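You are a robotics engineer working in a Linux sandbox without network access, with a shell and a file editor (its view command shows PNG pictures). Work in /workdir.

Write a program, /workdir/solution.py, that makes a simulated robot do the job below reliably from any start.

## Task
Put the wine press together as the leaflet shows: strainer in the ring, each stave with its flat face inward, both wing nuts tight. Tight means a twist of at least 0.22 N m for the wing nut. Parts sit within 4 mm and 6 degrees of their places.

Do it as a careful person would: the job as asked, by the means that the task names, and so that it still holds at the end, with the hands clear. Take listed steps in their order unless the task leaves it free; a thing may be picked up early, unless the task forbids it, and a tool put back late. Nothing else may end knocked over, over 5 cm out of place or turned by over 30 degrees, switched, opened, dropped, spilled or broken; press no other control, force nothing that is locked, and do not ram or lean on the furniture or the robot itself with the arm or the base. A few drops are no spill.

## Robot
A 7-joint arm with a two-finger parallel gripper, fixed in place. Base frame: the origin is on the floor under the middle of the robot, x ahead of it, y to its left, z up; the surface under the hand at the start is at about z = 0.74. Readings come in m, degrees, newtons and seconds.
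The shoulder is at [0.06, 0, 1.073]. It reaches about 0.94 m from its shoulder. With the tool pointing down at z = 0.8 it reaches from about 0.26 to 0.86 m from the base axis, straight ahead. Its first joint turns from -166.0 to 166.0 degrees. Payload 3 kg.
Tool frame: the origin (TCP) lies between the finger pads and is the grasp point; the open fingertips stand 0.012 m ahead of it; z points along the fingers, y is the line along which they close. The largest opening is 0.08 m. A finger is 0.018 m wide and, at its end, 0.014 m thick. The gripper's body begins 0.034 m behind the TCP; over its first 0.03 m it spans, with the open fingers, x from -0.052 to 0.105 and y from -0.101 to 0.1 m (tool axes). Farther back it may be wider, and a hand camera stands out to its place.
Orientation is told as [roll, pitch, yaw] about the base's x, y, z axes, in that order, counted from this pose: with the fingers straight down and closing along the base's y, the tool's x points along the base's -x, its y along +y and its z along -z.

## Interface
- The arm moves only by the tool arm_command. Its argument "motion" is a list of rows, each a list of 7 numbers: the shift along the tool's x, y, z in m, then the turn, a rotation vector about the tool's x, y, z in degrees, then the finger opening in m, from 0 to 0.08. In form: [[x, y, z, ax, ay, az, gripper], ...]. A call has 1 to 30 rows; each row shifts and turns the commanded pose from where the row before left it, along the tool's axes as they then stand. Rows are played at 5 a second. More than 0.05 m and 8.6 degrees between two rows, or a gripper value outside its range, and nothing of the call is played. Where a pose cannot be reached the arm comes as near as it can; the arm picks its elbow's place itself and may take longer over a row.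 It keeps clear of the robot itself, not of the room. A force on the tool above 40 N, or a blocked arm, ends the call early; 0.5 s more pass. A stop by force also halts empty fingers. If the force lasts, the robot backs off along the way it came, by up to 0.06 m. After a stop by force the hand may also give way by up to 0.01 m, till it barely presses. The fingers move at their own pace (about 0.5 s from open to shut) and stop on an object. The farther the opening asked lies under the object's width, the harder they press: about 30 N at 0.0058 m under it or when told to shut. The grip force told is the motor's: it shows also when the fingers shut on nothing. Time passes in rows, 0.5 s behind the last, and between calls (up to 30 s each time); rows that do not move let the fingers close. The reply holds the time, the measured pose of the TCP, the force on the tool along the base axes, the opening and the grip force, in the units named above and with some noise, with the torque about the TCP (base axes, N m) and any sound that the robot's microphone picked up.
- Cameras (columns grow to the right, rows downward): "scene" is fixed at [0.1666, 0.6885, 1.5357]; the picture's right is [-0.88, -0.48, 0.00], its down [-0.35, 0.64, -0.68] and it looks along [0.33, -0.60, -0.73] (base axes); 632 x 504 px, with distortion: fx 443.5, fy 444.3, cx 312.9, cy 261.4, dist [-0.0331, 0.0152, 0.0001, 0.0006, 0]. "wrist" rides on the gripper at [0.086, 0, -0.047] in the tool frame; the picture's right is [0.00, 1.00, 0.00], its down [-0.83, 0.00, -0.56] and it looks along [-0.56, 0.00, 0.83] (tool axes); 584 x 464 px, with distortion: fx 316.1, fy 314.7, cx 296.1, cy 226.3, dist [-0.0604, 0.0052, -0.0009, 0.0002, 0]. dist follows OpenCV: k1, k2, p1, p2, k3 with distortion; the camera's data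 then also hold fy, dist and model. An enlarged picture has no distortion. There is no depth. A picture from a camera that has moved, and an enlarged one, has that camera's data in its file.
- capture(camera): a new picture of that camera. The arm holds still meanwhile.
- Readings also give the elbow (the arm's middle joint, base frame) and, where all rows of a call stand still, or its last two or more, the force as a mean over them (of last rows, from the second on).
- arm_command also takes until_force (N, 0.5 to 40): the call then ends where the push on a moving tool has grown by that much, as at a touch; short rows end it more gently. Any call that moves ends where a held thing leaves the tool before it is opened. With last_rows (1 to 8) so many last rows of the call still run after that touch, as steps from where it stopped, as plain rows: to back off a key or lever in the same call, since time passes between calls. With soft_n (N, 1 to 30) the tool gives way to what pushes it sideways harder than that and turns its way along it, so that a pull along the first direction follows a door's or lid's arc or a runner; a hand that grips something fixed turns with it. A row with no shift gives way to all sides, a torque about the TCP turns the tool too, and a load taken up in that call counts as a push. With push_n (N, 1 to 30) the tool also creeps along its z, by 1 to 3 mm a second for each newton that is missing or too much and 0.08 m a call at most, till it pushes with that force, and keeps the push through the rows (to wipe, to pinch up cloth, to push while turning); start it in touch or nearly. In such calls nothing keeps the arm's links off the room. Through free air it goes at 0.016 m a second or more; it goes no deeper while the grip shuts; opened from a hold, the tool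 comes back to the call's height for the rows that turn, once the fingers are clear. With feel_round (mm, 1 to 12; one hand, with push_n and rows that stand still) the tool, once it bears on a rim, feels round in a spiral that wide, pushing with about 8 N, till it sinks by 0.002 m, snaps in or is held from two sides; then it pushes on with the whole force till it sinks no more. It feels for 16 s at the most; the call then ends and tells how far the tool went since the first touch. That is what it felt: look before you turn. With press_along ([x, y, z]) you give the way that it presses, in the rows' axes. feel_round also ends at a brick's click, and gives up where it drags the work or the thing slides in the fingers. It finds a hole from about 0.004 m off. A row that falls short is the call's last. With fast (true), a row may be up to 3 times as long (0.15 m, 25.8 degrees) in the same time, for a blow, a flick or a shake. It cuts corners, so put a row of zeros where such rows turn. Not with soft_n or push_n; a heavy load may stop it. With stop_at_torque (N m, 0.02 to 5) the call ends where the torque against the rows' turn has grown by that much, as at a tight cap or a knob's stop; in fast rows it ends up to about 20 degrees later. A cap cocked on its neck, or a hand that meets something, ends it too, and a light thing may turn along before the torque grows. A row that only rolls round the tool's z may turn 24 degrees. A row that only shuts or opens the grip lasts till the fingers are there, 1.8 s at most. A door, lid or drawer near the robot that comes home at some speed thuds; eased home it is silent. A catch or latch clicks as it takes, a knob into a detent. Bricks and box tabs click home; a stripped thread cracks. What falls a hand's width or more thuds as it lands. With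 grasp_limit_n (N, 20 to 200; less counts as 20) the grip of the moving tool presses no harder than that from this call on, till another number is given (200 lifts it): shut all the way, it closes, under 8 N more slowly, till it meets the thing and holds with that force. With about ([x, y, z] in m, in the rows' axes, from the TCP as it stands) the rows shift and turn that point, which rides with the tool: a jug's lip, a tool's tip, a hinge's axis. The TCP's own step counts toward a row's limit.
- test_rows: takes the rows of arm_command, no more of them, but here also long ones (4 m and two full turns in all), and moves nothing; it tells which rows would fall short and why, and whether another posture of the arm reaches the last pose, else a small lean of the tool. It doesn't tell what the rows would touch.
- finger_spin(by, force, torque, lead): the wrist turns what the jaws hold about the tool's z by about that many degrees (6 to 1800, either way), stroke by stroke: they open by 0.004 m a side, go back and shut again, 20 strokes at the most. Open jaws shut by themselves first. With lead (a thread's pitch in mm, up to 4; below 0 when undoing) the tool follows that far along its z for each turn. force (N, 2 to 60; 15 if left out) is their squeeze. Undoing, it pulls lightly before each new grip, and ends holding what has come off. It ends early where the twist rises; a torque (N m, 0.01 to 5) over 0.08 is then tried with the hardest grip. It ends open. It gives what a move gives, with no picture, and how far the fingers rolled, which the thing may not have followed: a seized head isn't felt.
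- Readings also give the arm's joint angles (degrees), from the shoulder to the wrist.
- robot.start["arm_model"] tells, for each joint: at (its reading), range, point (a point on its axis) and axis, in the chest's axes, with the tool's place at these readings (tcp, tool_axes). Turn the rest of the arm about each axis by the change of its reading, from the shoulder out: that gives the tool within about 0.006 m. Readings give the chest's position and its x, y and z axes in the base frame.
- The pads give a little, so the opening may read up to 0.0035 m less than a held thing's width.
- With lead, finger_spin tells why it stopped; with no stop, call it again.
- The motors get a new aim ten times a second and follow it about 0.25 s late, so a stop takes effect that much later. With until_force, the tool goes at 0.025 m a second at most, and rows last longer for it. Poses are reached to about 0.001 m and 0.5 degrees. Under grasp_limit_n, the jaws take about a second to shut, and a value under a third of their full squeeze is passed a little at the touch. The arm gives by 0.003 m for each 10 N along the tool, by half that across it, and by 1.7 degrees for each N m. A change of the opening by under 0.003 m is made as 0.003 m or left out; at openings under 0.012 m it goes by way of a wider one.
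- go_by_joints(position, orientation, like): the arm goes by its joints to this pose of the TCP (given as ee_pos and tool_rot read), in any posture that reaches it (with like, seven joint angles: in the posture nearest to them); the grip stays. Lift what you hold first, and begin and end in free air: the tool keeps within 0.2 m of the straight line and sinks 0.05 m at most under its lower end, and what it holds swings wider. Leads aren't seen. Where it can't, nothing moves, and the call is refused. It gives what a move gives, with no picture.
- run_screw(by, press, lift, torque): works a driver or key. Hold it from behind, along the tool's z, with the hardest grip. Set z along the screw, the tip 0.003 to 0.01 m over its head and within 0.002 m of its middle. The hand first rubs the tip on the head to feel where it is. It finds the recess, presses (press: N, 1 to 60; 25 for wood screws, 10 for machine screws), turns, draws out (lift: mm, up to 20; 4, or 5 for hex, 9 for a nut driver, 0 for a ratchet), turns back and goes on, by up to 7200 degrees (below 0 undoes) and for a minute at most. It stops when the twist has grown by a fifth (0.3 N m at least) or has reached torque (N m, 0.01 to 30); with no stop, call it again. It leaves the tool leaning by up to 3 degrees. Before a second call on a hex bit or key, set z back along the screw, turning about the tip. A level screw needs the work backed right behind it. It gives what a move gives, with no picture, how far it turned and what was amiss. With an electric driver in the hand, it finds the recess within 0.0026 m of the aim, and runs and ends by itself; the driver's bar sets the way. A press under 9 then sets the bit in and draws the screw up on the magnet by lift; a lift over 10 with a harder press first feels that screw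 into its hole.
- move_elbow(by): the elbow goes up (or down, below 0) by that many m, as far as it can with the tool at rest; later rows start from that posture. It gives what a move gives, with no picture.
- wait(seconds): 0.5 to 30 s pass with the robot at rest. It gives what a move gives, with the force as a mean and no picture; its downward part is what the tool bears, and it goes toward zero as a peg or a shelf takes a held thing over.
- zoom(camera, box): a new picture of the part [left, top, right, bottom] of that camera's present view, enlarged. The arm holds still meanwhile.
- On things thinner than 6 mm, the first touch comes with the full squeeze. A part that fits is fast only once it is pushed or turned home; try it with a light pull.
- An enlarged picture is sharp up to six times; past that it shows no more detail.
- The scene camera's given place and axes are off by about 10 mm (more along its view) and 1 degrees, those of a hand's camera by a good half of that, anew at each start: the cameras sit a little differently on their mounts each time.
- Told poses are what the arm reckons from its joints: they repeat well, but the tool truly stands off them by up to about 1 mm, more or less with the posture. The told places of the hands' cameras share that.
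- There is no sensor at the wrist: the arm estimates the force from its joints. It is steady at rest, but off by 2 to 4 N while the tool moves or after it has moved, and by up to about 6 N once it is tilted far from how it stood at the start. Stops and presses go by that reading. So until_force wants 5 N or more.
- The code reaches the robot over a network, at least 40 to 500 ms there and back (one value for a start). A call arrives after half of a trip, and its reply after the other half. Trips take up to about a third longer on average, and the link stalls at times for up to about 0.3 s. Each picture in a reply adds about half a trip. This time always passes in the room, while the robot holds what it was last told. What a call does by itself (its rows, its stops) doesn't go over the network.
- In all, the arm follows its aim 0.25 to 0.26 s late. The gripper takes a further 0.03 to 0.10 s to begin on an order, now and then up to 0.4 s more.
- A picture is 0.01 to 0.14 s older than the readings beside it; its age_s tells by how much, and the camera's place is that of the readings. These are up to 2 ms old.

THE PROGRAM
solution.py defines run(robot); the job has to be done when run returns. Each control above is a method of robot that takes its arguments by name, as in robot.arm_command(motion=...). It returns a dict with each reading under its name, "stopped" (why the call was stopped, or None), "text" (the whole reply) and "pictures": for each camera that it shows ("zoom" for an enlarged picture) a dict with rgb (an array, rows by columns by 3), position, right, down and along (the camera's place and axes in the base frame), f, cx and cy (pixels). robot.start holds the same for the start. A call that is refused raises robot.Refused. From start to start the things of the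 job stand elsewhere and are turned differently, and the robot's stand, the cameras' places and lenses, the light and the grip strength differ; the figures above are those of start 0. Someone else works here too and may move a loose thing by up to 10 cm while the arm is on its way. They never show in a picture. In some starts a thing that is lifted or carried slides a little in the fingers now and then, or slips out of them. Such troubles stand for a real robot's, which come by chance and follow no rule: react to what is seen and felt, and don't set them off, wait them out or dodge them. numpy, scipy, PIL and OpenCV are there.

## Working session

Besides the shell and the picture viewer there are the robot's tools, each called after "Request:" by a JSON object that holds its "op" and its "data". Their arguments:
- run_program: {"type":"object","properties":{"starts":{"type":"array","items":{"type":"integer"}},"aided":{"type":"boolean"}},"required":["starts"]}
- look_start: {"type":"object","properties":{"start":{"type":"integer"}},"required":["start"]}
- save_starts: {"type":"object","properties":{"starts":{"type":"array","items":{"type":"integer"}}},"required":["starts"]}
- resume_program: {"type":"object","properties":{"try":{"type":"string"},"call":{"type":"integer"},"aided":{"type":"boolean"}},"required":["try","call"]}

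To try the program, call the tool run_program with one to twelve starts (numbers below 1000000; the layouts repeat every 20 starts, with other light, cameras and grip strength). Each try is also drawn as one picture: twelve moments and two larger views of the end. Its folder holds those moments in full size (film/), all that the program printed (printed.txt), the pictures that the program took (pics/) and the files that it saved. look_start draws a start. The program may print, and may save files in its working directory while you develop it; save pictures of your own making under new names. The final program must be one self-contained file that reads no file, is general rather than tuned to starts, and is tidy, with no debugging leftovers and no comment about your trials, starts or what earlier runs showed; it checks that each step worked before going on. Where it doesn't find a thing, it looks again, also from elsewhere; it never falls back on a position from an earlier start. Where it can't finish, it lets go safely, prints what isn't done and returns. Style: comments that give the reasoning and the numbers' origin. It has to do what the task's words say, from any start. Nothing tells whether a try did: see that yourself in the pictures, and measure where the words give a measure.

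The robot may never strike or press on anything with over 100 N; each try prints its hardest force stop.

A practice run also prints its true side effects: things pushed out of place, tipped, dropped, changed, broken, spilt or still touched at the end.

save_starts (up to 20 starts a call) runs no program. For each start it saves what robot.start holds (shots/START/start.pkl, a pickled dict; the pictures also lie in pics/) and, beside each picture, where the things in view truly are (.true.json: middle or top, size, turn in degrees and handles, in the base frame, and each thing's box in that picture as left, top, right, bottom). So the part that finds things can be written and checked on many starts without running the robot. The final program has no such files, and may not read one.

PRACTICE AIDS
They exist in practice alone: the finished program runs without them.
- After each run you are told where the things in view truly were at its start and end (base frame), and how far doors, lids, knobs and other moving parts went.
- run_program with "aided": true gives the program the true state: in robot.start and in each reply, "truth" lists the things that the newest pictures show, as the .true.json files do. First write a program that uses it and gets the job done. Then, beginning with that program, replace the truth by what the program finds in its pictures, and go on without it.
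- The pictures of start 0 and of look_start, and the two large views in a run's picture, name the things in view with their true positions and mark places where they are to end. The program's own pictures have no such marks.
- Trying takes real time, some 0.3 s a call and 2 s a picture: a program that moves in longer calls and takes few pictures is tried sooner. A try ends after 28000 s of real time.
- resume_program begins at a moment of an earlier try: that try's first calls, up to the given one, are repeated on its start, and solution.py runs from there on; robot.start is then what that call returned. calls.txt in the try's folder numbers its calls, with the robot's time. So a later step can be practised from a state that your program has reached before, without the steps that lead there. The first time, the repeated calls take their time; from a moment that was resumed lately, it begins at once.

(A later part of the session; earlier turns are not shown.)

```bash
cd /workdir && cat src/d_bench.py
```

```text
# ------------------------------------------------------------- what is on the table

class Part:
    """A thing and where it is believed to be.  rests are the ways in which it can lie on the
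    table, each with the height of the section that shows best from above.  Within the radius
    blind, that section may be covered by something else."""

    def __init__(self, name, shapes, colour=None, period=0, rests=(), blind=0.0):
        self.name, self.shapes, self.round = name, shapes, shapes in (HOOP, STRAINER, STUD)
        self.points = surface(shapes)
        self.middle = (self.points.min(0) + self.points.max(0)) / 2
        self.size = norm(self.points - self.middle).max()
        cover = place([Tube(0, blind, 0, 1)], STANDING)
        self.rests = [(rest, Stencil(place(shapes, rest), height, colour, period, cover)) for rest, height in rests]
        self.pose = None
        self.carrier = None   # the part that it sits in
        self.lost = False     # it fell, and its pose is only a guess
        self.attempts = 0     # at mounting it

    def body(self):
        return place(self.shapes, self.pose)

    def cloud(self):
        return apply(self.pose, self.points)

    def centre(self):
        return apply(self.pose, self.middle)

    def root(self):
        return self.carrier.root() if self.carrier else self


def copies(part, count):
    return [copy.copy(part) for _ in range(count)]


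def bodies(parts):
    return [item for part in parts for item in part.body()]


def resting(shapes, pose):
    """A pose with the same turn in which a part lies on the plane z = 0, with its middle over the origin."""
    points = surface(shapes)
    middle = apply(pose, (points.min(0) + points.max(0)) / 2)
    return shift(-middle[0], -middle[1], -apply(pose, points)[:, 2].min()) @ pose


STANDING = np.eye(4)
# A nut lies on its hub with the wings in the air, or is tipped onto them, or stands.
NUT_RESTS = [(resting(NUT, turn(x=90)), HUB_RADIUS), (resting(NUT, turn(x=118)), 0.007), (STANDING, 0.0115)]
NUT_ROCK = 18   # on its hub it can roll so far to either side, until a wing touches
STAVE_RESTS = [(resting(STAVE, turn(x=roll) @ turn(y=90)), 0.006) for roll in (0, 180, 90, -90)]

# How far a thing may be off when a fit begins: a shift and a turn in level axes.
ROUGH = [0.004, 0.004, 0.0007, 0, 0, 4]   # after a stencil's match
NEAR = [0.0015, 0.0015, 0.0007, 0, 0, 1.5]   # when it has been measured before
SURE = 0.45   # agreement; a true fit gives 0.6 to 1, and a model laid on bare table 0.1 to 0.25


class Bench:
    """Finds and measures the things on the table, and keeps the hand clear of them."""

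    def __init__(self, arm):
        self.arm = arm
        self.table = 0.74   # as the task tells it; the calibration measures it
        self.tallest = STUD_TOP   # of all that has stood on it
        self.tint = None    # the table's chroma
        self.spots = []     # the points from which all of the table can be seen
        self.top = None     # the table's top, as a body
        self.fixtures = []  # a body: the leaflet's stands, and walls beside the table
        self.pan = Part("pan", PAN, "red", 180, [(STANDING, PAN_FLOOR - 0.001)], blind=RING_OUT)
        self.ring = Part("ring", RING, "grey", 0, [(STANDING, RING_HEIGHT - 0.001)])
        self.strainer = Part("strainer", STRAINER, "grey", 0, [(STANDING, 0.003)])
        self.rack = Part("rack", RACK, "wood", 180, [(STANDING, RACK_TOP - 0.001)])
        self.hoop = Part("hoop", HOOP, "red", 0, [(STANDING, HOOP_HEIGHT / 2)])
        self.crossbar = Part("crossbar", CROSSBAR, "red", 180, [(STANDING, BAR_TOP - 0.001)], blind=0.02)
        self.nuts = copies(Part("wing nut", NUT, "grey", 360, NUT_RESTS), 2)
        self.staves = copies(Part("stave", STAVE, "wood", 180, STAVE_RESTS), 12)
        self.studs = copies(Part("stud", STUD), 2)
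        self.loose = [self.pan, self.rack, self.crossbar, self.hoop, self.ring, self.strainer, *self.nuts]
        self.held, self.grasp = None, None   # the part in the fingers, and its pose in the tool
        self.setbacks = 0   # in the present step

    def known(self, *but):
        if self.held:
            self.held.pose = self.arm.pose @ self.grasp
        return [part for part in self.loose + self.staves + self.studs if part.pose is not None and part not in but]

    def family(self, part):
        """A part and all that sits in it."""
        return [part] + [member for other in self.known() if other.carrier is part for member in self.family(other)]

    def put(self, part, pose):
        """Believe a part to be elsewhere, with all that sits in it."""
        for member in self.family(part)[1:]:
            member.pose = pose @ inv(part.pose) @ member.pose
        part.pose = pose

    # -- clearance

    def leeway(self, points):
        return distance(points, self.fixtures).min()

    def room(self, points, *but):
        """The least distance from points to the known things, up to 15 mm."""
        least = min(0.015, self.leeway(points))
        for part in self.known(self.held, *but):
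            if part.lost:
                continue
            near = points[norm(points - part.centre()) < part.size + max(least, 0)]
            if len(near):
                least = min(least, distance(near, part.body()).min())
        return least

    def outline(self, tool):
        """Points all over the hand and its load."""
        points = hand_points(self.arm.opening if self.held is None else round(self.arm.width, 3))
        if self.held:
            points = np.vstack([points, apply(self.grasp, self.held.points)])
        return apply(tool, points)

    def ceiling(self):
        """Above this height nothing is in the way, wherever someone may have pushed it."""
        for part in self.known(self.held):
            self.tallest = max(self.tallest, 0 if part.lost else part.cloud()[:, 2].max() - self.table)
        return self.table + self.tallest + 0.015

    def hang(self, tool):
        """How far the hand and its load reach down under the TCP."""
        return tool[2, 3] - self.outline(tool)[:, 2].min()

    def aloft(self, tool):
        """The pose over another in which the hand and its load are above the ceiling."""
        return raised(tool, max(tool[2, 3], self.ceiling() + self.hang(tool)))

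    def descend(self, tool, force=6.0):
        """Go straight to a pose, briskly while there is room and then by feel; True at a touch."""
        def roomy(pose):
            points = self.outline(pose)
            return points[:, 2].min() > self.table + 0.012 and self.room(points) > 0.008

        way = line(self.arm.aim, tool, 0.007)
        free = list(itertools.takewhile(roomy, way))
        # At 0.11 m a second even a blow against something unforeseen stays well under 100 N.
        if len(free) == len(way):
            self.arm.go(tool, pace=0.022)
            return False
        if len(free) > 3:
            self.arm.go(free[-2], pace=0.022)
        return self.arm.feel(tool, force)

    def route(self, start, end):
        """Poses round the base, by way of the table's near part where the fixtures are in the way."""
        for radius in (np.inf, 0.6, 0.5, 0.4):
            A, B = drawn_in(start, radius), drawn_in(end, radius)
            way = arc(start, end) if radius == np.inf else line(start, A) + arc(A, B) + line(B, end)
            least = min(0.005, self.leeway(self.outline(start)), self.leeway(self.outline(end))) - 0.002
            if all(self.leeway(self.outline(pose)) > least for pose in way):
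                return way
        raise Stuck("there is no clear way for the hand")

    def travel(self, goal):
        """Up, round the base above all the parts, and down to a pose."""
        arm = self.arm
        safe = self.ceiling() + max(map(self.hang, [arm.aim, *arc(arm.aim, goal)]))
        start, end = (raised(pose, max(pose[2, 3], safe)) for pose in (arm.aim, goal))
        # A row of rest at the corner keeps the lagging arm from cutting it.
        rise = line(arm.aim, start) + [start] if start[2, 3] > arm.aim[2, 3] + 0.002 else []
        if not arm.follow(rise + self.route(start, end), must=False) or arm.is_twisted():
            # By its joints the arm swings wide, so that is done higher up and well inside the table.
            plumb = [from_polar(polar(pose) * [1, 1, 1, 1, 0, 0]) for pose in (arm.aim, end)]
            high = max(arm.aim[2, 3], safe + 0.05, self.ceiling() + self.hang(plumb[0]) + 0.05)
            A, B = (drawn_in(raised(pose, high), 0.55) for pose in plumb)
            arm.follow(line(arm.aim, raised(arm.aim, high)), must=False)
            if arm.pose[2, 3] < safe - 0.01:
                raise Trouble("the arm cannot rise")
            arm.follow(arc(arm.aim, A), must=False)
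            arm.untwist(B)
            arm.follow(arc(arm.aim, end))
        if end[2, 3] > goal[2, 3] + 0.002 and self.descend(goal):
            raise Trouble("the hand met something on its way down")

    def crowding(self, tool, opening, but):
        """A cost for coming near things with the hand; it is infinite under 1.5 mm."""
        points = apply(tool, hand_points(opening))
        room = self.room(points, *but)
        if room < 0.0015 or points[:, 2].min() < self.table + 0.001:
            return np.inf
        return 10 * (1 - room / 0.015) ** 2 + 100 * max(0, 0.05 - self.leeway(points))

    def choose(self, options, *but):
        """The cheapest of some (cost, opening, legs, ...) that is all in reach and clear.  A leg is a
        list of tool poses, which the hand enters from above and then goes through in straight lines."""
        options, ratings, random = list(options), {}, np.random.default_rng(self.setbacks)

        def rate(measure, tool, *more):
            key = (tool.round(4) + 0.0).tobytes(), measure, more
            if key not in ratings:
                ratings[key] = measure(tool, *more)
            return ratings[key]

        def detour(tool):
            """After a setback chance has a say, so that the next attempt is not just the same."""
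            return 0.03 * turning(self.arm.aim, tool) + 3 * self.setbacks * random.random()

        def is_clear(leg, opening):
            way = [pose for pair in zip([self.aloft(leg[0]), *leg], leg) for pose in line(*pair, 0.01)]
            return strain(way[0]) < np.inf and all(rate(self.crowding, pose, opening, but) < np.inf for pose in way[::-1])

        # Clearance takes long to work out, so it is added only to the options that lead so far.
        queue = [(cost + sum(rate(strain, pose) for leg in legs for pose in leg) + rate(detour, legs[0][0]), 0, i)
                 for i, (cost, _, legs, *_) in enumerate(options)]
        heapq.heapify(queue)
        asked = 0
        while queue and queue[0][0] < np.inf and asked < 30:
            total, done, i = heapq.heappop(queue)
            _, opening, legs, *_ = options[i]
            poses = [pose for leg in legs for pose in leg]
            if done < len(poses):
                heapq.heappush(queue, (total + rate(self.crowding, poses[-1 - done], opening, but), done + 1, i))
            elif all(is_clear(leg, opening) for leg in legs):
                if self.arm.reaches([p for pair in zip([self.arm.aim, *poses], poses) for p in arc(*pair)]):
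                    return options[i]
                asked += 1
        raise Stuck("no pose of the hand is both in reach and clear")

    # -- looking

    def free_sight(self):
        """The line of sight, in the camera's axes, round which the held part hides least."""
        def hidden_share(sight):
            cone = sight + np.vstack([r * heading(np.arange(0, 360, 30)) for r in (0.1, 0.2, 0.3)])
            eye = self.arm.mount
            return hidden(apply(eye, 0.5 * cone), at(eye), place(self.held.shapes, self.grasp)).mean()

        sights = np.array([(0, 0, 1), (0, -0.42, 1), (0.55, -0.25, 1), (-0.55, -0.25, 1)])
        return min(sights, key=hidden_share) if self.held else sights[0]

    def look_at(self, point, yaw=None, pitch=34, height=0.0):
        """Bring a point into plain view, from as low as is safe."""
        options, sight = [], self.free_sight()
        for tilt in (pitch, pitch - 15, pitch - 30, pitch + 15):
            low = self.ceiling() + self.hang(hand_down([0, 0, 0], 0, tilt))
            for turned in range(-180, 180, 30):
                way = turned + (bearing(point - SHOULDER) if yaw is None else yaw)
                cost = 0.5 * abs(tilt - pitch) + (0 if yaw is None else 0.5 * abs(turned))
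                options.append((cost, self.arm.opening, [[self.arm.view(point, way, tilt, max(low, height), sight)]]))
        self.travel(self.choose(options)[2][0][0])
        self.arm.rest()

    def picture_of(self, part, margin=0.008):
        self.known()
        points = part.cloud()[::3]
        return self.arm.picture(np.vstack([points + margin * d for d in (*np.eye(3), *-np.eye(3))]))

    def fitted(self, part, pose, spread, *pictures, frame=None):
        """(agreement, pose) for a part near some pose."""
        frame = level(apply(pose, part.middle), yaw_of(pose)) if frame is None else frame
        others = bodies(other for other in self.known(*self.family(part)) if not other.lost)
        others += moved(bodies(self.family(part)[1:]), pose @ inv(part.pose)) if part.pose is not None else []
        motion, share = fit(pictures, place(part.shapes, pose), frame, np.multiply(spread, [1] * 5 + [not part.round]),
                            others)
        return share, motion @ pose

    def measure(self, part, spread):
        """Fit a part to a picture; it is moved only if the picture bears it out."""
        share, pose = self.fitted(part, part.pose, spread, self.picture_of(part, 0.005 + 2 * max(spread[:3])))
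        if share > SURE:
            self.put(part, pose)
        return share > SURE

    def guesses(self, part, picture, centre, radius):
        """(score, pose) for what looks like a part in a picture and lies clear of the other parts."""
        if self.held:
            picture = copy.copy(picture)
            picture.screen = picture.screen + self.held.body()
        others = [other for other in self.known(*self.family(part)) if other is not self.held and not other.lost]
        twins = [other for other in others if other.shapes is part.shapes]
        larger = [other for other in others if other.size > part.size and other is not self.rack]
        rack, found = bodies(other for other in others if other is self.rack), []
        for rest, stencil in part.rests:
            for score, spot in stencil.matches(picture, self.tint, centre, radius):
                if (score > 0.25 and all(norm((at(spot) - twin.centre())[:2]) > 0.012 for twin in twins)
                        and all(norm((at(spot) - other.centre())[:2]) > 0.4 * other.size for other in larger)):
                    on_rack = distance(at(spot) + 0.01 * UP, rack) < 0
                    found.append((score, shift(z=RACK_TOP * on_rack) @ spot @ rest))
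        return sorted(found, key=lambda guess: -guess[0])

    def identify(self, part, pose, spread=ROUGH):
        """Look closely where a part seems to be; True if it is there."""
        self.put(part, pose)
        self.fill_rack()
        self.look_at(part.centre())
        picture = self.picture_of(part, 0.03)
        trials = []
        for _, guess in [(0, pose)] + self.guesses(part, picture, np.r_[part.centre()[:2], self.table], 0.03):
            if part is self.pan:
                guess = self.with_spout(guess, picture)
            elif part is self.rack:
                guess = min(guess, guess @ turn(z=180), key=lambda T: abs(wrap(yaw_of(T) - yaw_of(pose))))
            for yaw in (0, 10, 20) if part is self.ring else (0,):   # the stencil does not tell the slots
                trials.append(self.fitted(part, swung(guess, apply(guess, part.middle), yaw),
                                          self.play_of(part, guess, spread), picture))
        share, pose = max(trials, key=by_merit)
        if share > SURE:
            self.put(part, pose)
            part.lost = False
        return share > SURE

    def play_of(self, part, pose, spread):
        """A lying nut can rock on its hub, a stave has play in its hole, and what has fallen onto
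        something else may lie aslant."""
        if part.lost and apply(pose, part.points)[:, 2].min() > self.table + 0.01:
            return np.add(spread, [0, 0, 0.004, 4, 4, 0])
        if part.shapes is NUT:
            return np.add(spread, [0, 0, -0.0004, 2, 7, 2] if lean_of(pose) > 45 else [0, 0, -0.0004, 0, 0, 4])
        return np.add(spread, [0, 0, 0, 1, 1, 0]) if part.shapes is STAVE else spread

    def with_spout(self, pose, picture):
        """Of the pan's two ways round, the one that has red paint where the spout belongs."""
        def paint(way):
            patch = apply(way, SPOUT + np.stack(np.meshgrid([-0.004, 0, 0.004], [-0.01, -0.005, 0], [0]), -1)[:, :, 0])
            return material("red", chroma(picture.sample(picture.project(patch))) - self.tint).mean()
        return max(pose, pose @ turn(z=180), key=paint)

    def overview(self, spot):
        """A wide picture from half a metre over a point of the table."""
        self.look_at(spot, bearing(spot - SHOULDER), height=self.table + 0.42)
        return self.arm.picture()

    def find(self, part, spread=ROUGH):
        """Measure a part, or what it sits in: where it was, else round there, else anywhere on the table."""
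        part = part.root()
        before = part.pose
        if before is not None and self.identify(part, before, spread):
            return
        spots = self.spots
        if before is not None:
            near = np.r_[part.centre()[:2], self.table]
            spots = [near] + sorted(spots, key=lambda spot: norm(spot - near))
        for spot in spots:
            for _, pose in self.guesses(part, self.overview(spot), spot, 0.42)[:3]:
                if part is self.rack and before is not None and abs(wrap(yaw_of(pose) - yaw_of(before))) > 90:
                    pose = pose @ turn(z=180)   # the rack is alike both ways round, but its staves are not
                if distance(at(pose), self.top) < 0 and self.identify(part, pose, spread):
                    return
        if before is not None:
            self.put(part, before)
        raise Trouble(f"the {part.name} is nowhere to be seen")

    def review(self):
        """Check the tall things in view before the hand goes down among them.  False if one was not
        where it had been, and the arm has gone to look for it."""
        picture = self.arm.picture()
        for part in (self.pan, self.rack, self.crossbar):
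            if part in self.known(self.held) and part.carrier is None and not part.lost:
                points = part.cloud()[::5]
                covered = hidden(points, picture.eye, picture.screen + bodies(self.known(*self.family(part))))
                in_view = np.mean(picture.inside(picture.project(points), 10) & ~covered) > 0.75
                if in_view and self.fitted(part, part.pose, NEAR, picture)[0] < SURE:
                    before = part.pose
                    self.find(part)
                    if norm(part.cloud() - apply(before, part.points)).max() > 0.004:
                        return False
        return True

    # -- first steps

    def survey(self):
        """Look over the table and note where the parts seem to be.  The fixed camera is too coarse
        for them, but it is aimed at the work place."""
        scene = Picture(self.arm.robot.start["pictures"]["scene"])
        middle = bearing(apply(scene.pose, [0, 0, (self.table - scene.eye[2]) / scene.pose[2, 2]]) - SHOULDER)
        # A picture spans 70 degrees of the arm's round, so that the first three overlap by half and
        # reach to the table's sides.  The others give a second look.
        self.spots = [np.r_[(SHOULDER + radius * heading(np.clip(middle + side, -150, 150)))[:2], self.table]
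                      for side, radius in ((-36, 0.54), (0, 0.54), (36, 0.54), (18, 0.62), (-18, 0.62))]
        views = [(self.overview(spot), spot) for spot in self.spots[:3]]
        flats = [flat_view(picture, spot, 0.15, 0.01) for picture, spot in views]
        self.tint = np.median(np.vstack([chroma(colours[seen]) for colours, seen, _ in flats]), 0)
        self.map_table(views, middle)
        self.map_stands([picture for picture, _ in views])
        for part in self.loose:
            found = [guess for picture, spot in views for guess in self.guesses(part, picture, spot, 0.42)[:1]]
            part.pose = max(found, key=by_merit, default=(0, None))[1]
        self.fill_rack()

    def map_table(self, views, ahead):
        """Find the table's edges.  What stands beside it is not known, so the hand may pass its sides
        by 6 cm at most."""
        bare = []
        for picture, spot in views:
            colours, seen, points = flat_view(picture, spot, 0.6, 0.008)
            # The floor can be of the table's hue, but it is much lighter.
            light = colours.mean(-1) - np.median(colours[seen & (norm(points - spot) < 0.2)].mean(-1))
            like = seen & (norm(chroma(colours) - self.tint) < 0.07) & (light < 0.4)
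            _, labels, stats, _ = cv2.connectedComponentsWithStats(
                cv2.morphologyEx(like.astype(np.uint8), cv2.MORPH_OPEN, np.ones((3, 3))))
            bare.append(points[labels == 1 + stats[1:, cv2.CC_STAT_AREA].argmax()])
        bare = np.vstack(bare)

        def edge(way):
            """How suddenly, and how far along a bearing, the bare wood begins."""
            counts, depths = np.histogram(bare @ heading(way), np.arange(-1.5, 1.5, 0.02))
            rises = counts[2:] - counts[:-2]
            return rises.max(), depths[1 + rises.argmax()]

        yaw = max(ahead + np.arange(-45, 46), key=lambda way: edge(way)[0])
        frame, near = level(UP * self.table, yaw), edge(yaw)[1]
        local = apply(inv(frame), bare)
        (_, right, _), (far, left, _) = np.percentile(local[local[:, 0] > near], [0.2, 99.8], axis=0)
        self.top = place([box(near, far, right, left, -1, 1)], frame)
        self.fixtures = place([box(-2, 2, left + 0.06, 3, -1, 2), box(-2, 2, -3, right - 0.06, -1, 2)], frame)

    def map_stands(self, pictures):
        """Find the leaflet's stands by the straight edge of card at their feet.  They face the robot's
        side of the table, or have their backs to it."""
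        ahead = yaw_of(self.top[0][1])
        back = np.r_[(SHOULDER + 0.8 * heading(ahead))[:2], self.table]
        self.look_at(back, ahead, 5, self.table + 0.42)
        askew, feet = turn(z=ahead - 35), []
        stencil = Stencil(place(STAND_FOOT, askew), 0.005, "grey", 70, place(BEHIND_FOOT, askew), 0.005)
        found = [(score, pose @ askew, picture) for picture in [*pictures, self.arm.picture()]
                 for score, pose in stencil.matches(picture, self.tint, back, 0.6, 4) if score > 0.45]
        for _, foot, picture in sorted(found, key=lambda match: -match[0]):
            before = apply(foot, [[-0.03, y, 0] for y in (-0.15, 0, 0.15)])
            if distance(before, self.top).max() < 0.03 and all(norm(at(foot) - other) > 0.35 for other in feet):
                colours, seen, points = flat_view(picture, at(foot), 0.25, 0.005)
                colours = colours[seen & (distance(points, place(STAND_FOOT, foot @ shift(0.03, 0, -0.005))) < 0)]
                printed = np.sum(chroma(colours)[:, 0] > self.tint[0] + 0.1) > 40   # its drawings are red and brown
                self.fixtures += place(STANDS[printed], foot)
                feet.append(at(foot))

    def calibrate(self):
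        """The camera sits some millimetres off its told place.  The ring has sharp edges, and seen
        from all sides it has to be in one place, which tells that error and the table's height."""
        unknown = [0.004, 0.004, 0.004, 0.7, 0.7, 3]
        self.find(self.ring, unknown)
        pictures, poses = [], []
        for yaw, pitch in ((-80, -5), (0, 45), (20, -10), (95, 0), (180, 0)):
            self.look_at(self.ring.centre(), bearing(self.ring.centre() - SHOULDER) + yaw, pitch)
            picture = self.picture_of(self.ring, 0.015)
            share, pose = self.fitted(self.ring, self.ring.pose, unknown, picture)
            if share > 0.7:
                pictures.append(picture)
                poses.append(pose)
        if len(pictures) < 4:
            raise Trouble("the ring was not to be seen from enough sides")
        correction, pose, wander = solve_camera(pictures, RING, poses, self.table)
        if wander > 0.001:
            raise Trouble("the ring did not stay where it was")
        self.arm.correction, self.ring.pose, self.table = correction, pose, pose[2, 3]
        self.arm.match_frames(pictures)
        for part in self.loose:
            if part.pose is not None:
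                self.put(part, shift(z=self.table - part.cloud()[:, 2].min()) @ part.pose)

    def fill_rack(self):
        for stave, hole in zip(self.staves, RACK_HOLES):
            if self.rack.pose is not None and stave.pose is None:
                stave.pose, stave.carrier = self.rack.pose @ hole, self.rack

    def count_staves(self):
        """Find the rack, and see from the side which way the staves in it face."""
        self.find(self.rack)
        ways = [yaw_of(self.rack.pose) + side for side in (90, -90)]
        self.look_at(self.rack.centre() + UP * 0.06,
                     min(ways, key=lambda way: abs(wrap(way - bearing(self.rack.centre() - SHOULDER) - 20))), 10)
        picture = self.picture_of(self.rack, 0.06)
        leads = np.array([self.lead_of_other_face(stave, picture) for stave in self.staves])
        for stave, lead in zip(self.staves, leads):
            if lead + leads.mean() > 0:   # where one is hard to make out, its fellows speak for it
                stave.pose = stave.pose @ turn(z=180)

    def lead_of_other_face(self, stave, picture):
        """How much better a stave fits a picture when it is turned about."""
        spread = [0.0007, 0.0007, 0.0005, 0.7, 0.7, 1]
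        this, other = (self.fitted(stave, stave.pose @ turn(z=yaw), spread, picture)[0] for yaw in (0, 180))
        return other - this
```

```bash
cd /workdir && cat src/e_handler.py
```

```text
# ------------------------------------------------------------------- pick and place

class Seat:
    """Where a part is to go.

    poses are in the carrier's axes, or in the base frame if there is none, and any of them will do.
    entry is how far above its seat the part meets the rim that guides it.  drops are the heights at
    which it may be let go, and twist is how far it has to be turned clockwise before that.  vantage
    is the step of the tool that brings the seat into sight where the part hides it."""

    def __init__(self, carrier, poses, entry=0.0, drops=(0.0,), twist=0, costs=None, vantage=(0, 0, 0)):
        self.carrier, self.poses, self.entry, self.drops, self.twist = carrier, poses, entry, drops, twist
        self.costs, self.vantage = costs or [0] * len(poses), shift(*vantage)

    def placed(self, pose):
        return self.carrier.pose @ pose if self.carrier else pose

    def ways(self, grasp):
        """(cost, legs, seat pose, drop) for each way to set in a part that is held so."""
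        for (pose, cost), drop in itertools.product(zip(self.poses, self.costs), self.drops):
            goal = self.placed(pose)
            tool = shift(z=drop) @ goal @ inv(grasp)
            if tool[2, 2] > -0.45:
                continue
            turned = [swung(tool, at(goal), -angle) for angle in range(self.twist, 0, -25)]
            yield cost + 500 * drop, [[tool, *turned[::-1]]], pose, drop

    def miss(self, part):
        """The shift from the nearest seat pose to a part, and the angle between the two."""
        errors = [(part.centre() - apply(self.placed(pose), part.middle), as_step(inv(self.placed(pose)) @ part.pose))
                  for pose in self.poses]
        return min(((gap, norm(d[3:5] if part.round else d[3:])) for gap, d in errors),
                   key=lambda error: norm(error[0]) + 0.001 * error[1])


class Landing(Seat):
    """Spots of the table for a part.  If it is laid down, the hand has to get at it again with a lean of
    30 degrees, from which it can be stood up."""

    def __init__(self, part, poses, costs):
        super().__init__(None, poses, costs=costs)
        self.middle = part.middle

    def ways(self, grasp):
        for cost, legs, pose, drop in super().ways(grasp):
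            if 45 < lean_of(pose) < 135:
                legs = legs + [[hand_down(apply(pose, self.middle) + 0.015 * UP, bearing(pose[:3, 2]), 30)]]
            yield cost, legs, pose, drop


def turns(pose, period):
    return [pose @ turn(z=yaw) for yaw in range(0, 360, period)]


# A grip is (cost, opening, width of the part, tool pose in the part's axes).

def wall_grips(radius, width, top):
    """On a ring's wall, between two slots.  It takes 10 mm of wall to keep the far side from sagging."""
    return [(abs(pitch), width + 0.014, width,
             turn(z=angle) @ hand_down([radius, 0, top + FINGERTIP - 0.01], yaw, pitch))
            for angle in range(15, 360, 30) for yaw in (90, -90) for pitch in (0, 12)]


def stave_grip(yaw, pitch, depth):
    """The fingertips' lowest corner is depth under the top, and the pads' middle on the stave's axis."""
    hand = hand_down([0, 0, 0], yaw, pitch)
    corner = FINGERTIP * np.cos(np.radians(pitch)) + 0.009 * abs(np.sin(np.radians(pitch)))
    return shift(*-0.006 * hand[:2, 2], STAVE_LENGTH - depth + corner) @ hand


RING_GRIPS = wall_grips((RING_IN + RING_OUT) / 2, RING_OUT - RING_IN, RING_HEIGHT)
HOOP_GRIPS = wall_grips((HOOP_IN + HOOP_OUT) / 2, HOOP_OUT - HOOP_IN, HOOP_HEIGHT)
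STRAINER_GRIPS = [(0, 0.035, 0.018, hand_down([0, 0, KNOB_TOP - 0.005], yaw, pitch))
                  for yaw in range(0, 360, 30) for pitch in (0, -12, 12, 25)]
CROSSBAR_GRIPS = [(0, 0.04, 0.02, hand_down([0, 0, HANDLE_HEIGHT], yaw, pitch)) for yaw in (0, 180) for pitch in (0, -8, 8)]
# Across its thickness a stave can be set in between its neighbours.  A deep grip holds best, but next
# to a post the hand has to stay higher, above the step.  Across its width, the fingers have to stay
# above the neighbours.
STAVE_GRIPS = [(cost + 0.1 * abs(pitch), width + 0.008, width, shift(middle) @ stave_grip(yaw + half, pitch, depth))
               for cost, width, middle, yaw, depth in ((0, 0.013, 0.0015, 90, 0.03), (12, 0.01, 0, 90, 0.0135),
                                                       (24, 0.0238, 0, 0, 0.016), (32, 0.0238, 0, 0, 0.009))
               for half in (0, 180) for pitch in range(-60, 61, 10)]


def lying_nut_grip(tilt, yaw, pitch, gap):
    """Across the tips of a nut that lies so tilted.  One tip may rest on the table, so the pads' lowest
    corner goes right under the tips, to a gap above the table."""
    rest, hand = resting(NUT, turn(x=tilt)), hand_down([0, 0, 0], yaw, pitch)
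    side = 1 if hand[2, 0] < 0 else -1
    lowest, under = apply(hand, [[side * x, 0, FINGERTIP] for x in (0.009, 0.009 * np.tanh(abs(pitch) / 22))])
    tips = apply(rest, [0, 0, WING_MIDDLE])
    return inv(rest) @ shift(*(tips - under)[:2], gap - lowest[2]) @ hand


# Across the wings' tips.  On a standing nut the pads' ends pass the tips' middle by 5.5 mm.
NUT_GRIPS = [(0, 0.058, 2 * WING_REACH, hand_down([0, 0, WING_MIDDLE], yaw, pitch) @ shift(z=-0.0065))
             for yaw in (90, -90) for pitch in range(-60, 61, 10)]
LYING_NUT_GRIPS = [(cost + abs(tilt) - 90, 0.058, 2 * WING_REACH, lying_nut_grip(tilt, yaw, pitch, gap))
                   for tilt in (90, -90, 118, -118) for cost, gap in ((0, 0.0013), (8, 0.0022)) for yaw in (90, -90)
                   for pitch in (0, 12, -12, 22, -22, 30, -30, 40, -40)]
# Where something is in the way of that, a nut can be moved by its hub: round it if it stands, and by
# its two faces, with one finger between the wings, if it lies.
HUB_GRIPS = [(30, 0.034, 2 * HUB_RADIUS, hand_down([0, 0, 0.014], yaw, pitch))
             for yaw in (0, 180) for pitch in range(-45, 46, 15)]
HUB_GRIPS += [(30, 0.044, 0.0145, shift(z=0.007) @ turn(x=side + tipped) @ hand_down([0, 0, 0.006], yaw, pitch))
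              for side in (90, -90) for tipped in (0, 28, -28) for yaw in (0, 180) for pitch in range(-45, 46, 15)]


def stray_grips():
    """On a stave that lies anyhow.  The flatter the hand comes, the nearer it keeps to the end on its
    side, so that the stave stays clear of the palm.  The fingertips pass its axis by up to 4 mm."""
    grips, stave = [], surface(STAVE)
    for (width, yaw), half, pitch in itertools.product(((0.013, 90), (0.0238, 0)), (0, 180), range(-150, 151, 10)):
        for slide, (cost, past) in itertools.product((0, 0.015, -0.015), ((0, 0.004), (10, 0.001))):
            along = 0.035 * np.cos(np.radians(pitch)) + slide
            tool = hand_down([0.0015, 0, STAVE_LENGTH / 2 + along], yaw + half, pitch) @ shift(z=past - FINGERTIP)
            tool = tool @ shift(z=-0.009 / np.tan(np.radians(np.clip(abs(wrap(pitch, 180)), 40, 90))))
            if abs(along) < 0.035 and distance(stave, place(hand_shapes(0.08)[4:], tool)).min() > 0.004:
                grips.append((cost + 300 * abs(slide), width + 0.01, width, tool))
    return grips


GRIPS = {"ring": RING_GRIPS, "strainer": STRAINER_GRIPS, "stave": STAVE_GRIPS, "hoop": HOOP_GRIPS,
         "crossbar": CROSSBAR_GRIPS, "wing nut": NUT_GRIPS}
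MOVING_GRIPS = {**GRIPS, "stave": stray_grips(), "wing nut": NUT_GRIPS + LYING_NUT_GRIPS + HUB_GRIPS}
# (cost, pose) in which to set a part down on the table.  Lying down is for when the arm cannot turn
# it upright in one go.  A nut falls back on its base from a tilt of up to 40 degrees.
NUT_LANDINGS = [(0, 0), (5, 15), (10, 28), (100, 90), (200, 118)]
LANDINGS = {"stave": [(0, STANDING), (0, OTHER_END_UP)] + [(100, rest) for rest, _ in STAVE_RESTS],
            "wing nut": [(cost, resting(NUT, turn(x=sign * tilt))) for cost, tilt in NUT_LANDINGS for sign in (1, -1)]}

IN_HAND = [0.0015, 0.0007, 0.002, 1.5, 2.5, 1.5]   # how far a part may shift and turn in the fingers
# Where to try when a part lands on the rim of its seat.  The seats take a part from about 1.3 mm off.
SEARCH = [np.zeros(3)] * 2 + [radius * heading(angle) for radius in (0.0012, 0.0024) for angle in (0, 180, 60, 240, 120, 300)]


class Handler(Bench):
    """Takes parts, carries them, and sets them in by sight and by feel."""

    def __init__(self, arm):
        super().__init__(arm)
        self.hold_width = 0.0

    def sight(self, part):
        """Measure a part from where the hand is; False if it is not there."""
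        before = part.pose
        spread = NEAR if part.carrier else np.multiply(NEAR, [2, 2, 1, 1, 1, 2])
        if not self.measure(part, self.play_of(part, before, spread)):
            return False
        # The ring has 1.5 mm of play in the pan; what has moved it farther has moved the whole press.
        return part is not self.ring or part.carrier is None or norm((at(part.pose) - at(self.pan.pose))[:2]) < 0.003

    def take(self, part, grips, seat):
        """Pick a part up, in a grip with which it can be set into a seat."""
        for _ in range(4):
            options = []
            for grip in grips:
                tool = part.pose @ grip[3]
                if tool[2, 2] < -0.45:
                    leg = [tool @ shift(z=-0.08), tool]
                    options += [(grip[0] + cost, grip[1], [leg, *legs], grip) for cost, legs, *_ in seat.ways(inv(grip[3]))]
            _, self.arm.opening, ((approach, _), *_), (_, opening, width, hold) = self.choose(options, part)
            self.travel(self.aloft(approach))
            self.arm.rest()
            here, before = self.arm.aim, part.pose
            if not self.review():
                continue
            if self.arm.aim is not here:
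                self.travel(here)
                self.arm.rest()
            if not self.sight(part):
                self.find(part)
            elif norm(part.cloud() - apply(before, part.points)).max() < 0.006:
                break
        else:
            raise Trouble(f"the {part.name} is not where it seems to be")
        if any(self.descend(part.pose @ hold @ shift(z=-back)) for back in (0.08, 0.035)):
            raise Trouble(f"the hand met something on its way to the {part.name}")
        self.arm.rest()
        if not self.sight(part):
            raise Trouble(f"the {part.name} is no longer where it was")
        tool = part.pose @ hold
        self.arm.go(tool @ shift(z=-0.028))
        if self.descend(tool) and norm(at(self.arm.pose) - at(tool)) > 0.002:
            raise Trouble(f"the hand met something on its way to the {part.name}")
        self.arm.grip(0.0)
        # The pads give, so that the opening may read up to 3.5 mm under the width.
        if not width - 0.0035 < self.arm.width < width + 0.2 * opening:
            self.arm.grip(opening)
            raise Trouble(f"the fingers did not close on the {part.name}")
        self.held, self.grasp, self.hold_width = part, inv(self.arm.pose) @ part.pose, self.arm.width
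        # The fingers centre the part between them.
        self.grasp = shift(y=-apply(self.grasp, at(hold))[1]) @ self.grasp
        part.carrier = None
        self.arm.go(raised(self.arm.aim, self.arm.aim[2, 3] + 0.024), pace=0.012)

    def check_hold(self):
        """See how the part hangs in the fingers now; False if it has turned so far that plans have to change."""
        part, before = self.held, self.grasp
        if self.arm.width < 0.002:
            raise Trouble(f"the {part.name} has slipped out of the fingers")
        picture = self.picture_of(part, 0.012)
        spread, slid = np.array(IN_HAND), [before, shift(z=0.012) @ before]
        grasps = slid + [turn(y=pivot) @ before for pivot in (10, -10, 20, -20)]
        if part.shapes is NUT:
            grasps += [before @ turn(z=rock) for rock in (NUT_ROCK, -NUT_ROCK)]
        elif part.shapes is STAVE:
            # The pads lie flat on it, so that it can only slide and pivot.  The pivot shows at its far end.
            ends = apply(part.pose, [[0, 0, 0.003], [0, 0, STAVE_LENGTH - 0.003]])
            if hidden(ends, picture.eye, bodies(other for other in self.known(part) if other.shapes is STAVE)).any():
                spread, grasps = spread * [0, 0, 1, 0, 0, 0], slid
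            else:   # from so near its steps show plainly which face is the flat one
                grasps.insert(0, before @ shift(2 * np.clip(inv(before)[0, 3], 0, 0.0015)) @ turn(z=180))
            spread = spread * [1, 1, 1, 0.15, 1, 0.15]
        trials = [self.fitted(part, part.pose, spread, picture, frame=self.arm.pose)]
        for grasp in grasps:
            if max(trials, key=by_merit)[0] < 0.75:
                share, pose = self.fitted(part, self.arm.pose @ grasp, spread * [3, 1, 3, 2, 2, 1], picture,
                                          frame=self.arm.pose)
                trials.append((share - 0.05, pose))   # a far guess has to do clearly better
        share, pose = max(trials, key=by_merit)
        if share > SURE:
            self.grasp = inv(self.arm.pose) @ pose
        self.known()
        return norm(as_step(inv(before) @ self.grasp)[3:]) < 8

    def bring(self, seat):
        """Carry the held part over its seat and measure both; returns the seat pose and the drop."""
        for _ in range(4):
            _, _, ((tool, *_), *_), pose, drop = self.choose((cost, round(self.hold_width + 0.006, 3), *more)
                                                             for cost, *more in seat.ways(self.grasp))
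            self.travel(self.aloft(tool @ seat.vantage))
            self.arm.rest()
            here = self.arm.aim
            if not (self.check_hold() and self.review()):
                continue
            if self.arm.aim is not here:
                self.travel(here)
                self.arm.rest()
            if seat.carrier is None or self.sight(seat.carrier):
                return pose, drop
            self.find(seat.carrier)
        raise Trouble(f"the {seat.carrier.name} is not where it seems to be")

    def set_in(self, seat, holds=None):
        """Lower the held part into its seat, trying round about if it lands on the rim.  holds is
        the test of whether it is in, where its height does not tell."""
        pose, drop = self.bring(seat)
        part = self.held

        def tool_at(height, offset=(0, 0, 0)):
            goal = seat.placed(pose)
            if part.round:
                goal = goal @ turn(z=yaw_of(inv(goal) @ self.arm.pose @ self.grasp))
            return shift(*offset) @ shift(z=height) @ goal @ inv(self.grasp)

        for offset in SEARCH:
            # From just over the rim both are measured again, in the posture that counts.
            hover = tool_at(seat.entry + 0.007) @ seat.vantage
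            self.arm.go(raised(tool_at(0) if hover[2, 3] > self.arm.aim[2, 3] else hover,
                               max(hover[2, 3], self.arm.aim[2, 3])))
            if self.descend(hover):
                if seat.carrier is None and self.arm.pose[2, 3] - hover[2, 3] < 0.012:
                    return   # it hangs lower than was thought, and is on the table already
                raise Trouble(f"the {part.name} met something on its way down")
            self.arm.rest()
            if not self.check_hold():
                raise Trouble(f"the {part.name} has turned in the fingers")
            if seat.carrier and not self.sight(seat.carrier):
                raise Trouble(f"the {seat.carrier.name} is no longer where it was")
            self.arm.go(raised(tool_at(0, offset), self.arm.aim[2, 3] - 0.003))
            self.descend(tool_at(drop or -0.002, offset))
            height = self.arm.pose[2, 3] - tool_at(0)[2, 3]
            if drop + 0.002 < height < seat.entry - 0.004:   # past the rim, and held up by friction
                self.arm.feel(tool_at(drop or -0.002, offset), 10)
            self.arm.rest()
            if holds:
                if holds(height):
                    return
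            else:
                self.check_hold()   # on a rim it may have given way in the fingers
                gap, angle = seat.miss(part)
                if gap[2] < max(drop + 0.003, seat.entry / 2) and angle < 5:
                    return
            self.arm.go(raised(self.arm.aim, max(self.arm.aim[2, 3] + 0.005, tool_at(seat.entry + 0.005)[2, 3])),
                        pace=0.01)
        raise Trouble(f"the {part.name} does not go in")

    def let_go(self, clear=0.007):
        """Open the fingers just clear of the part and back away from it."""
        part = self.held
        self.known()
        self.held = None
        self.arm.grip(round(self.hold_width + clear, 3))
        self.arm.go(raised(self.arm.aim, self.arm.aim[2, 3] + 0.03), pace=0.015)
        return part

    def free_spots(self, part):
        """Three points of the table that are in easy reach and have the most room round them."""
        radii, ways = (grid.ravel() for grid in np.meshgrid(np.arange(0.36, 0.66, 0.03), np.arange(-150, 150, 4)))
        spots = (SHOULDER + radii[:, None] * heading(ways)) * [1, 1, 0] + UP * self.table
        gaps = [norm(spots[:, None, :2] - other.cloud()[::7, :2]).min(1) for other in self.known(part)]
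        room = np.min([*gaps, distance(spots, self.fixtures), -2 * distance(spots, self.top)], axis=0)
        merit = np.minimum(room, 0.16) - 0.15 * abs(radii - 0.5) - 0.05 * norm(spots - part.centre())
        chosen = []
        for _ in range(3):
            chosen.append(spots[merit.argmax()])
            merit[norm(spots - chosen[-1]) < 0.08] = -np.inf
        return chosen

    def set_down(self, part):
        """Move a part to a free spot of the table, upright if the arm can manage that."""
        landings = LANDINGS.get(part.name, [(0, STANDING)])
        costs, poses = zip(*[(cost + 3 * rank, level(spot, yaw) @ pose) for rank, spot in enumerate(self.free_spots(part))
                             for yaw in range(0, 360, 30) for cost, pose in landings])
        seat = Landing(part, poses, costs)
        if self.held is not part:
            self.take(part, MOVING_GRIPS[part.name], seat)
        self.set_in(seat, lambda height: True)
        self.let_go(0.012)
        self.find(part)

    def install(self, part, seat, holds=None):
        """Bring a part into its seat, by way of the table if it lies badly or hangs badly in the fingers."""
        if part.pose is None or part.lost:
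            self.find(part)
        for _ in range(6):
            if self.held or lean_of(part.pose) < 30:
                with contextlib.suppress(Stuck):
                    if self.held is None:
                        self.take(part, GRIPS[part.name], seat)
                    return self.set_in(seat, holds)
            self.set_down(part)
        raise Stuck(f"the {part.name} cannot be brought to its place")

    def recover(self):
        """After a trouble: note what has fallen, and get clear of whatever was touched."""
        self.arm.rest()
        if self.held and self.arm.width < 0.002:
            self.known()
            part, self.held = self.held, None
            part.lost, part.attempts = True, 0
            while part.cloud()[:, 2].min() > self.table + 0.002 and self.room(part.cloud()) > 0:
                part.pose = shift(z=-0.002) @ part.pose
        rise = np.clip(self.aloft(self.arm.aim)[2, 3] - self.arm.aim[2, 3], 0, 0.03)
        self.arm.play(line(self.arm.aim, raised(self.arm.aim, self.arm.aim[2, 3] + rise), 0.01))

    def press(self, point, depth, force):
        """Push down on a point with the shut fingertips, by depth at most."""
        tips = [hand_down(point, yaw, pitch) @ shift(z=-FINGERTIP) for yaw in range(0, 360, 15) for pitch in (0, 10, -10)]
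        _, self.arm.opening, ((above,),) = self.choose((0, 0.0, [[shift(z=0.006) @ tip]]) for tip in tips)
        self.travel(above)
        self.arm.feel(shift(z=-0.006 - depth) @ above, force)
        self.arm.go(above)
```

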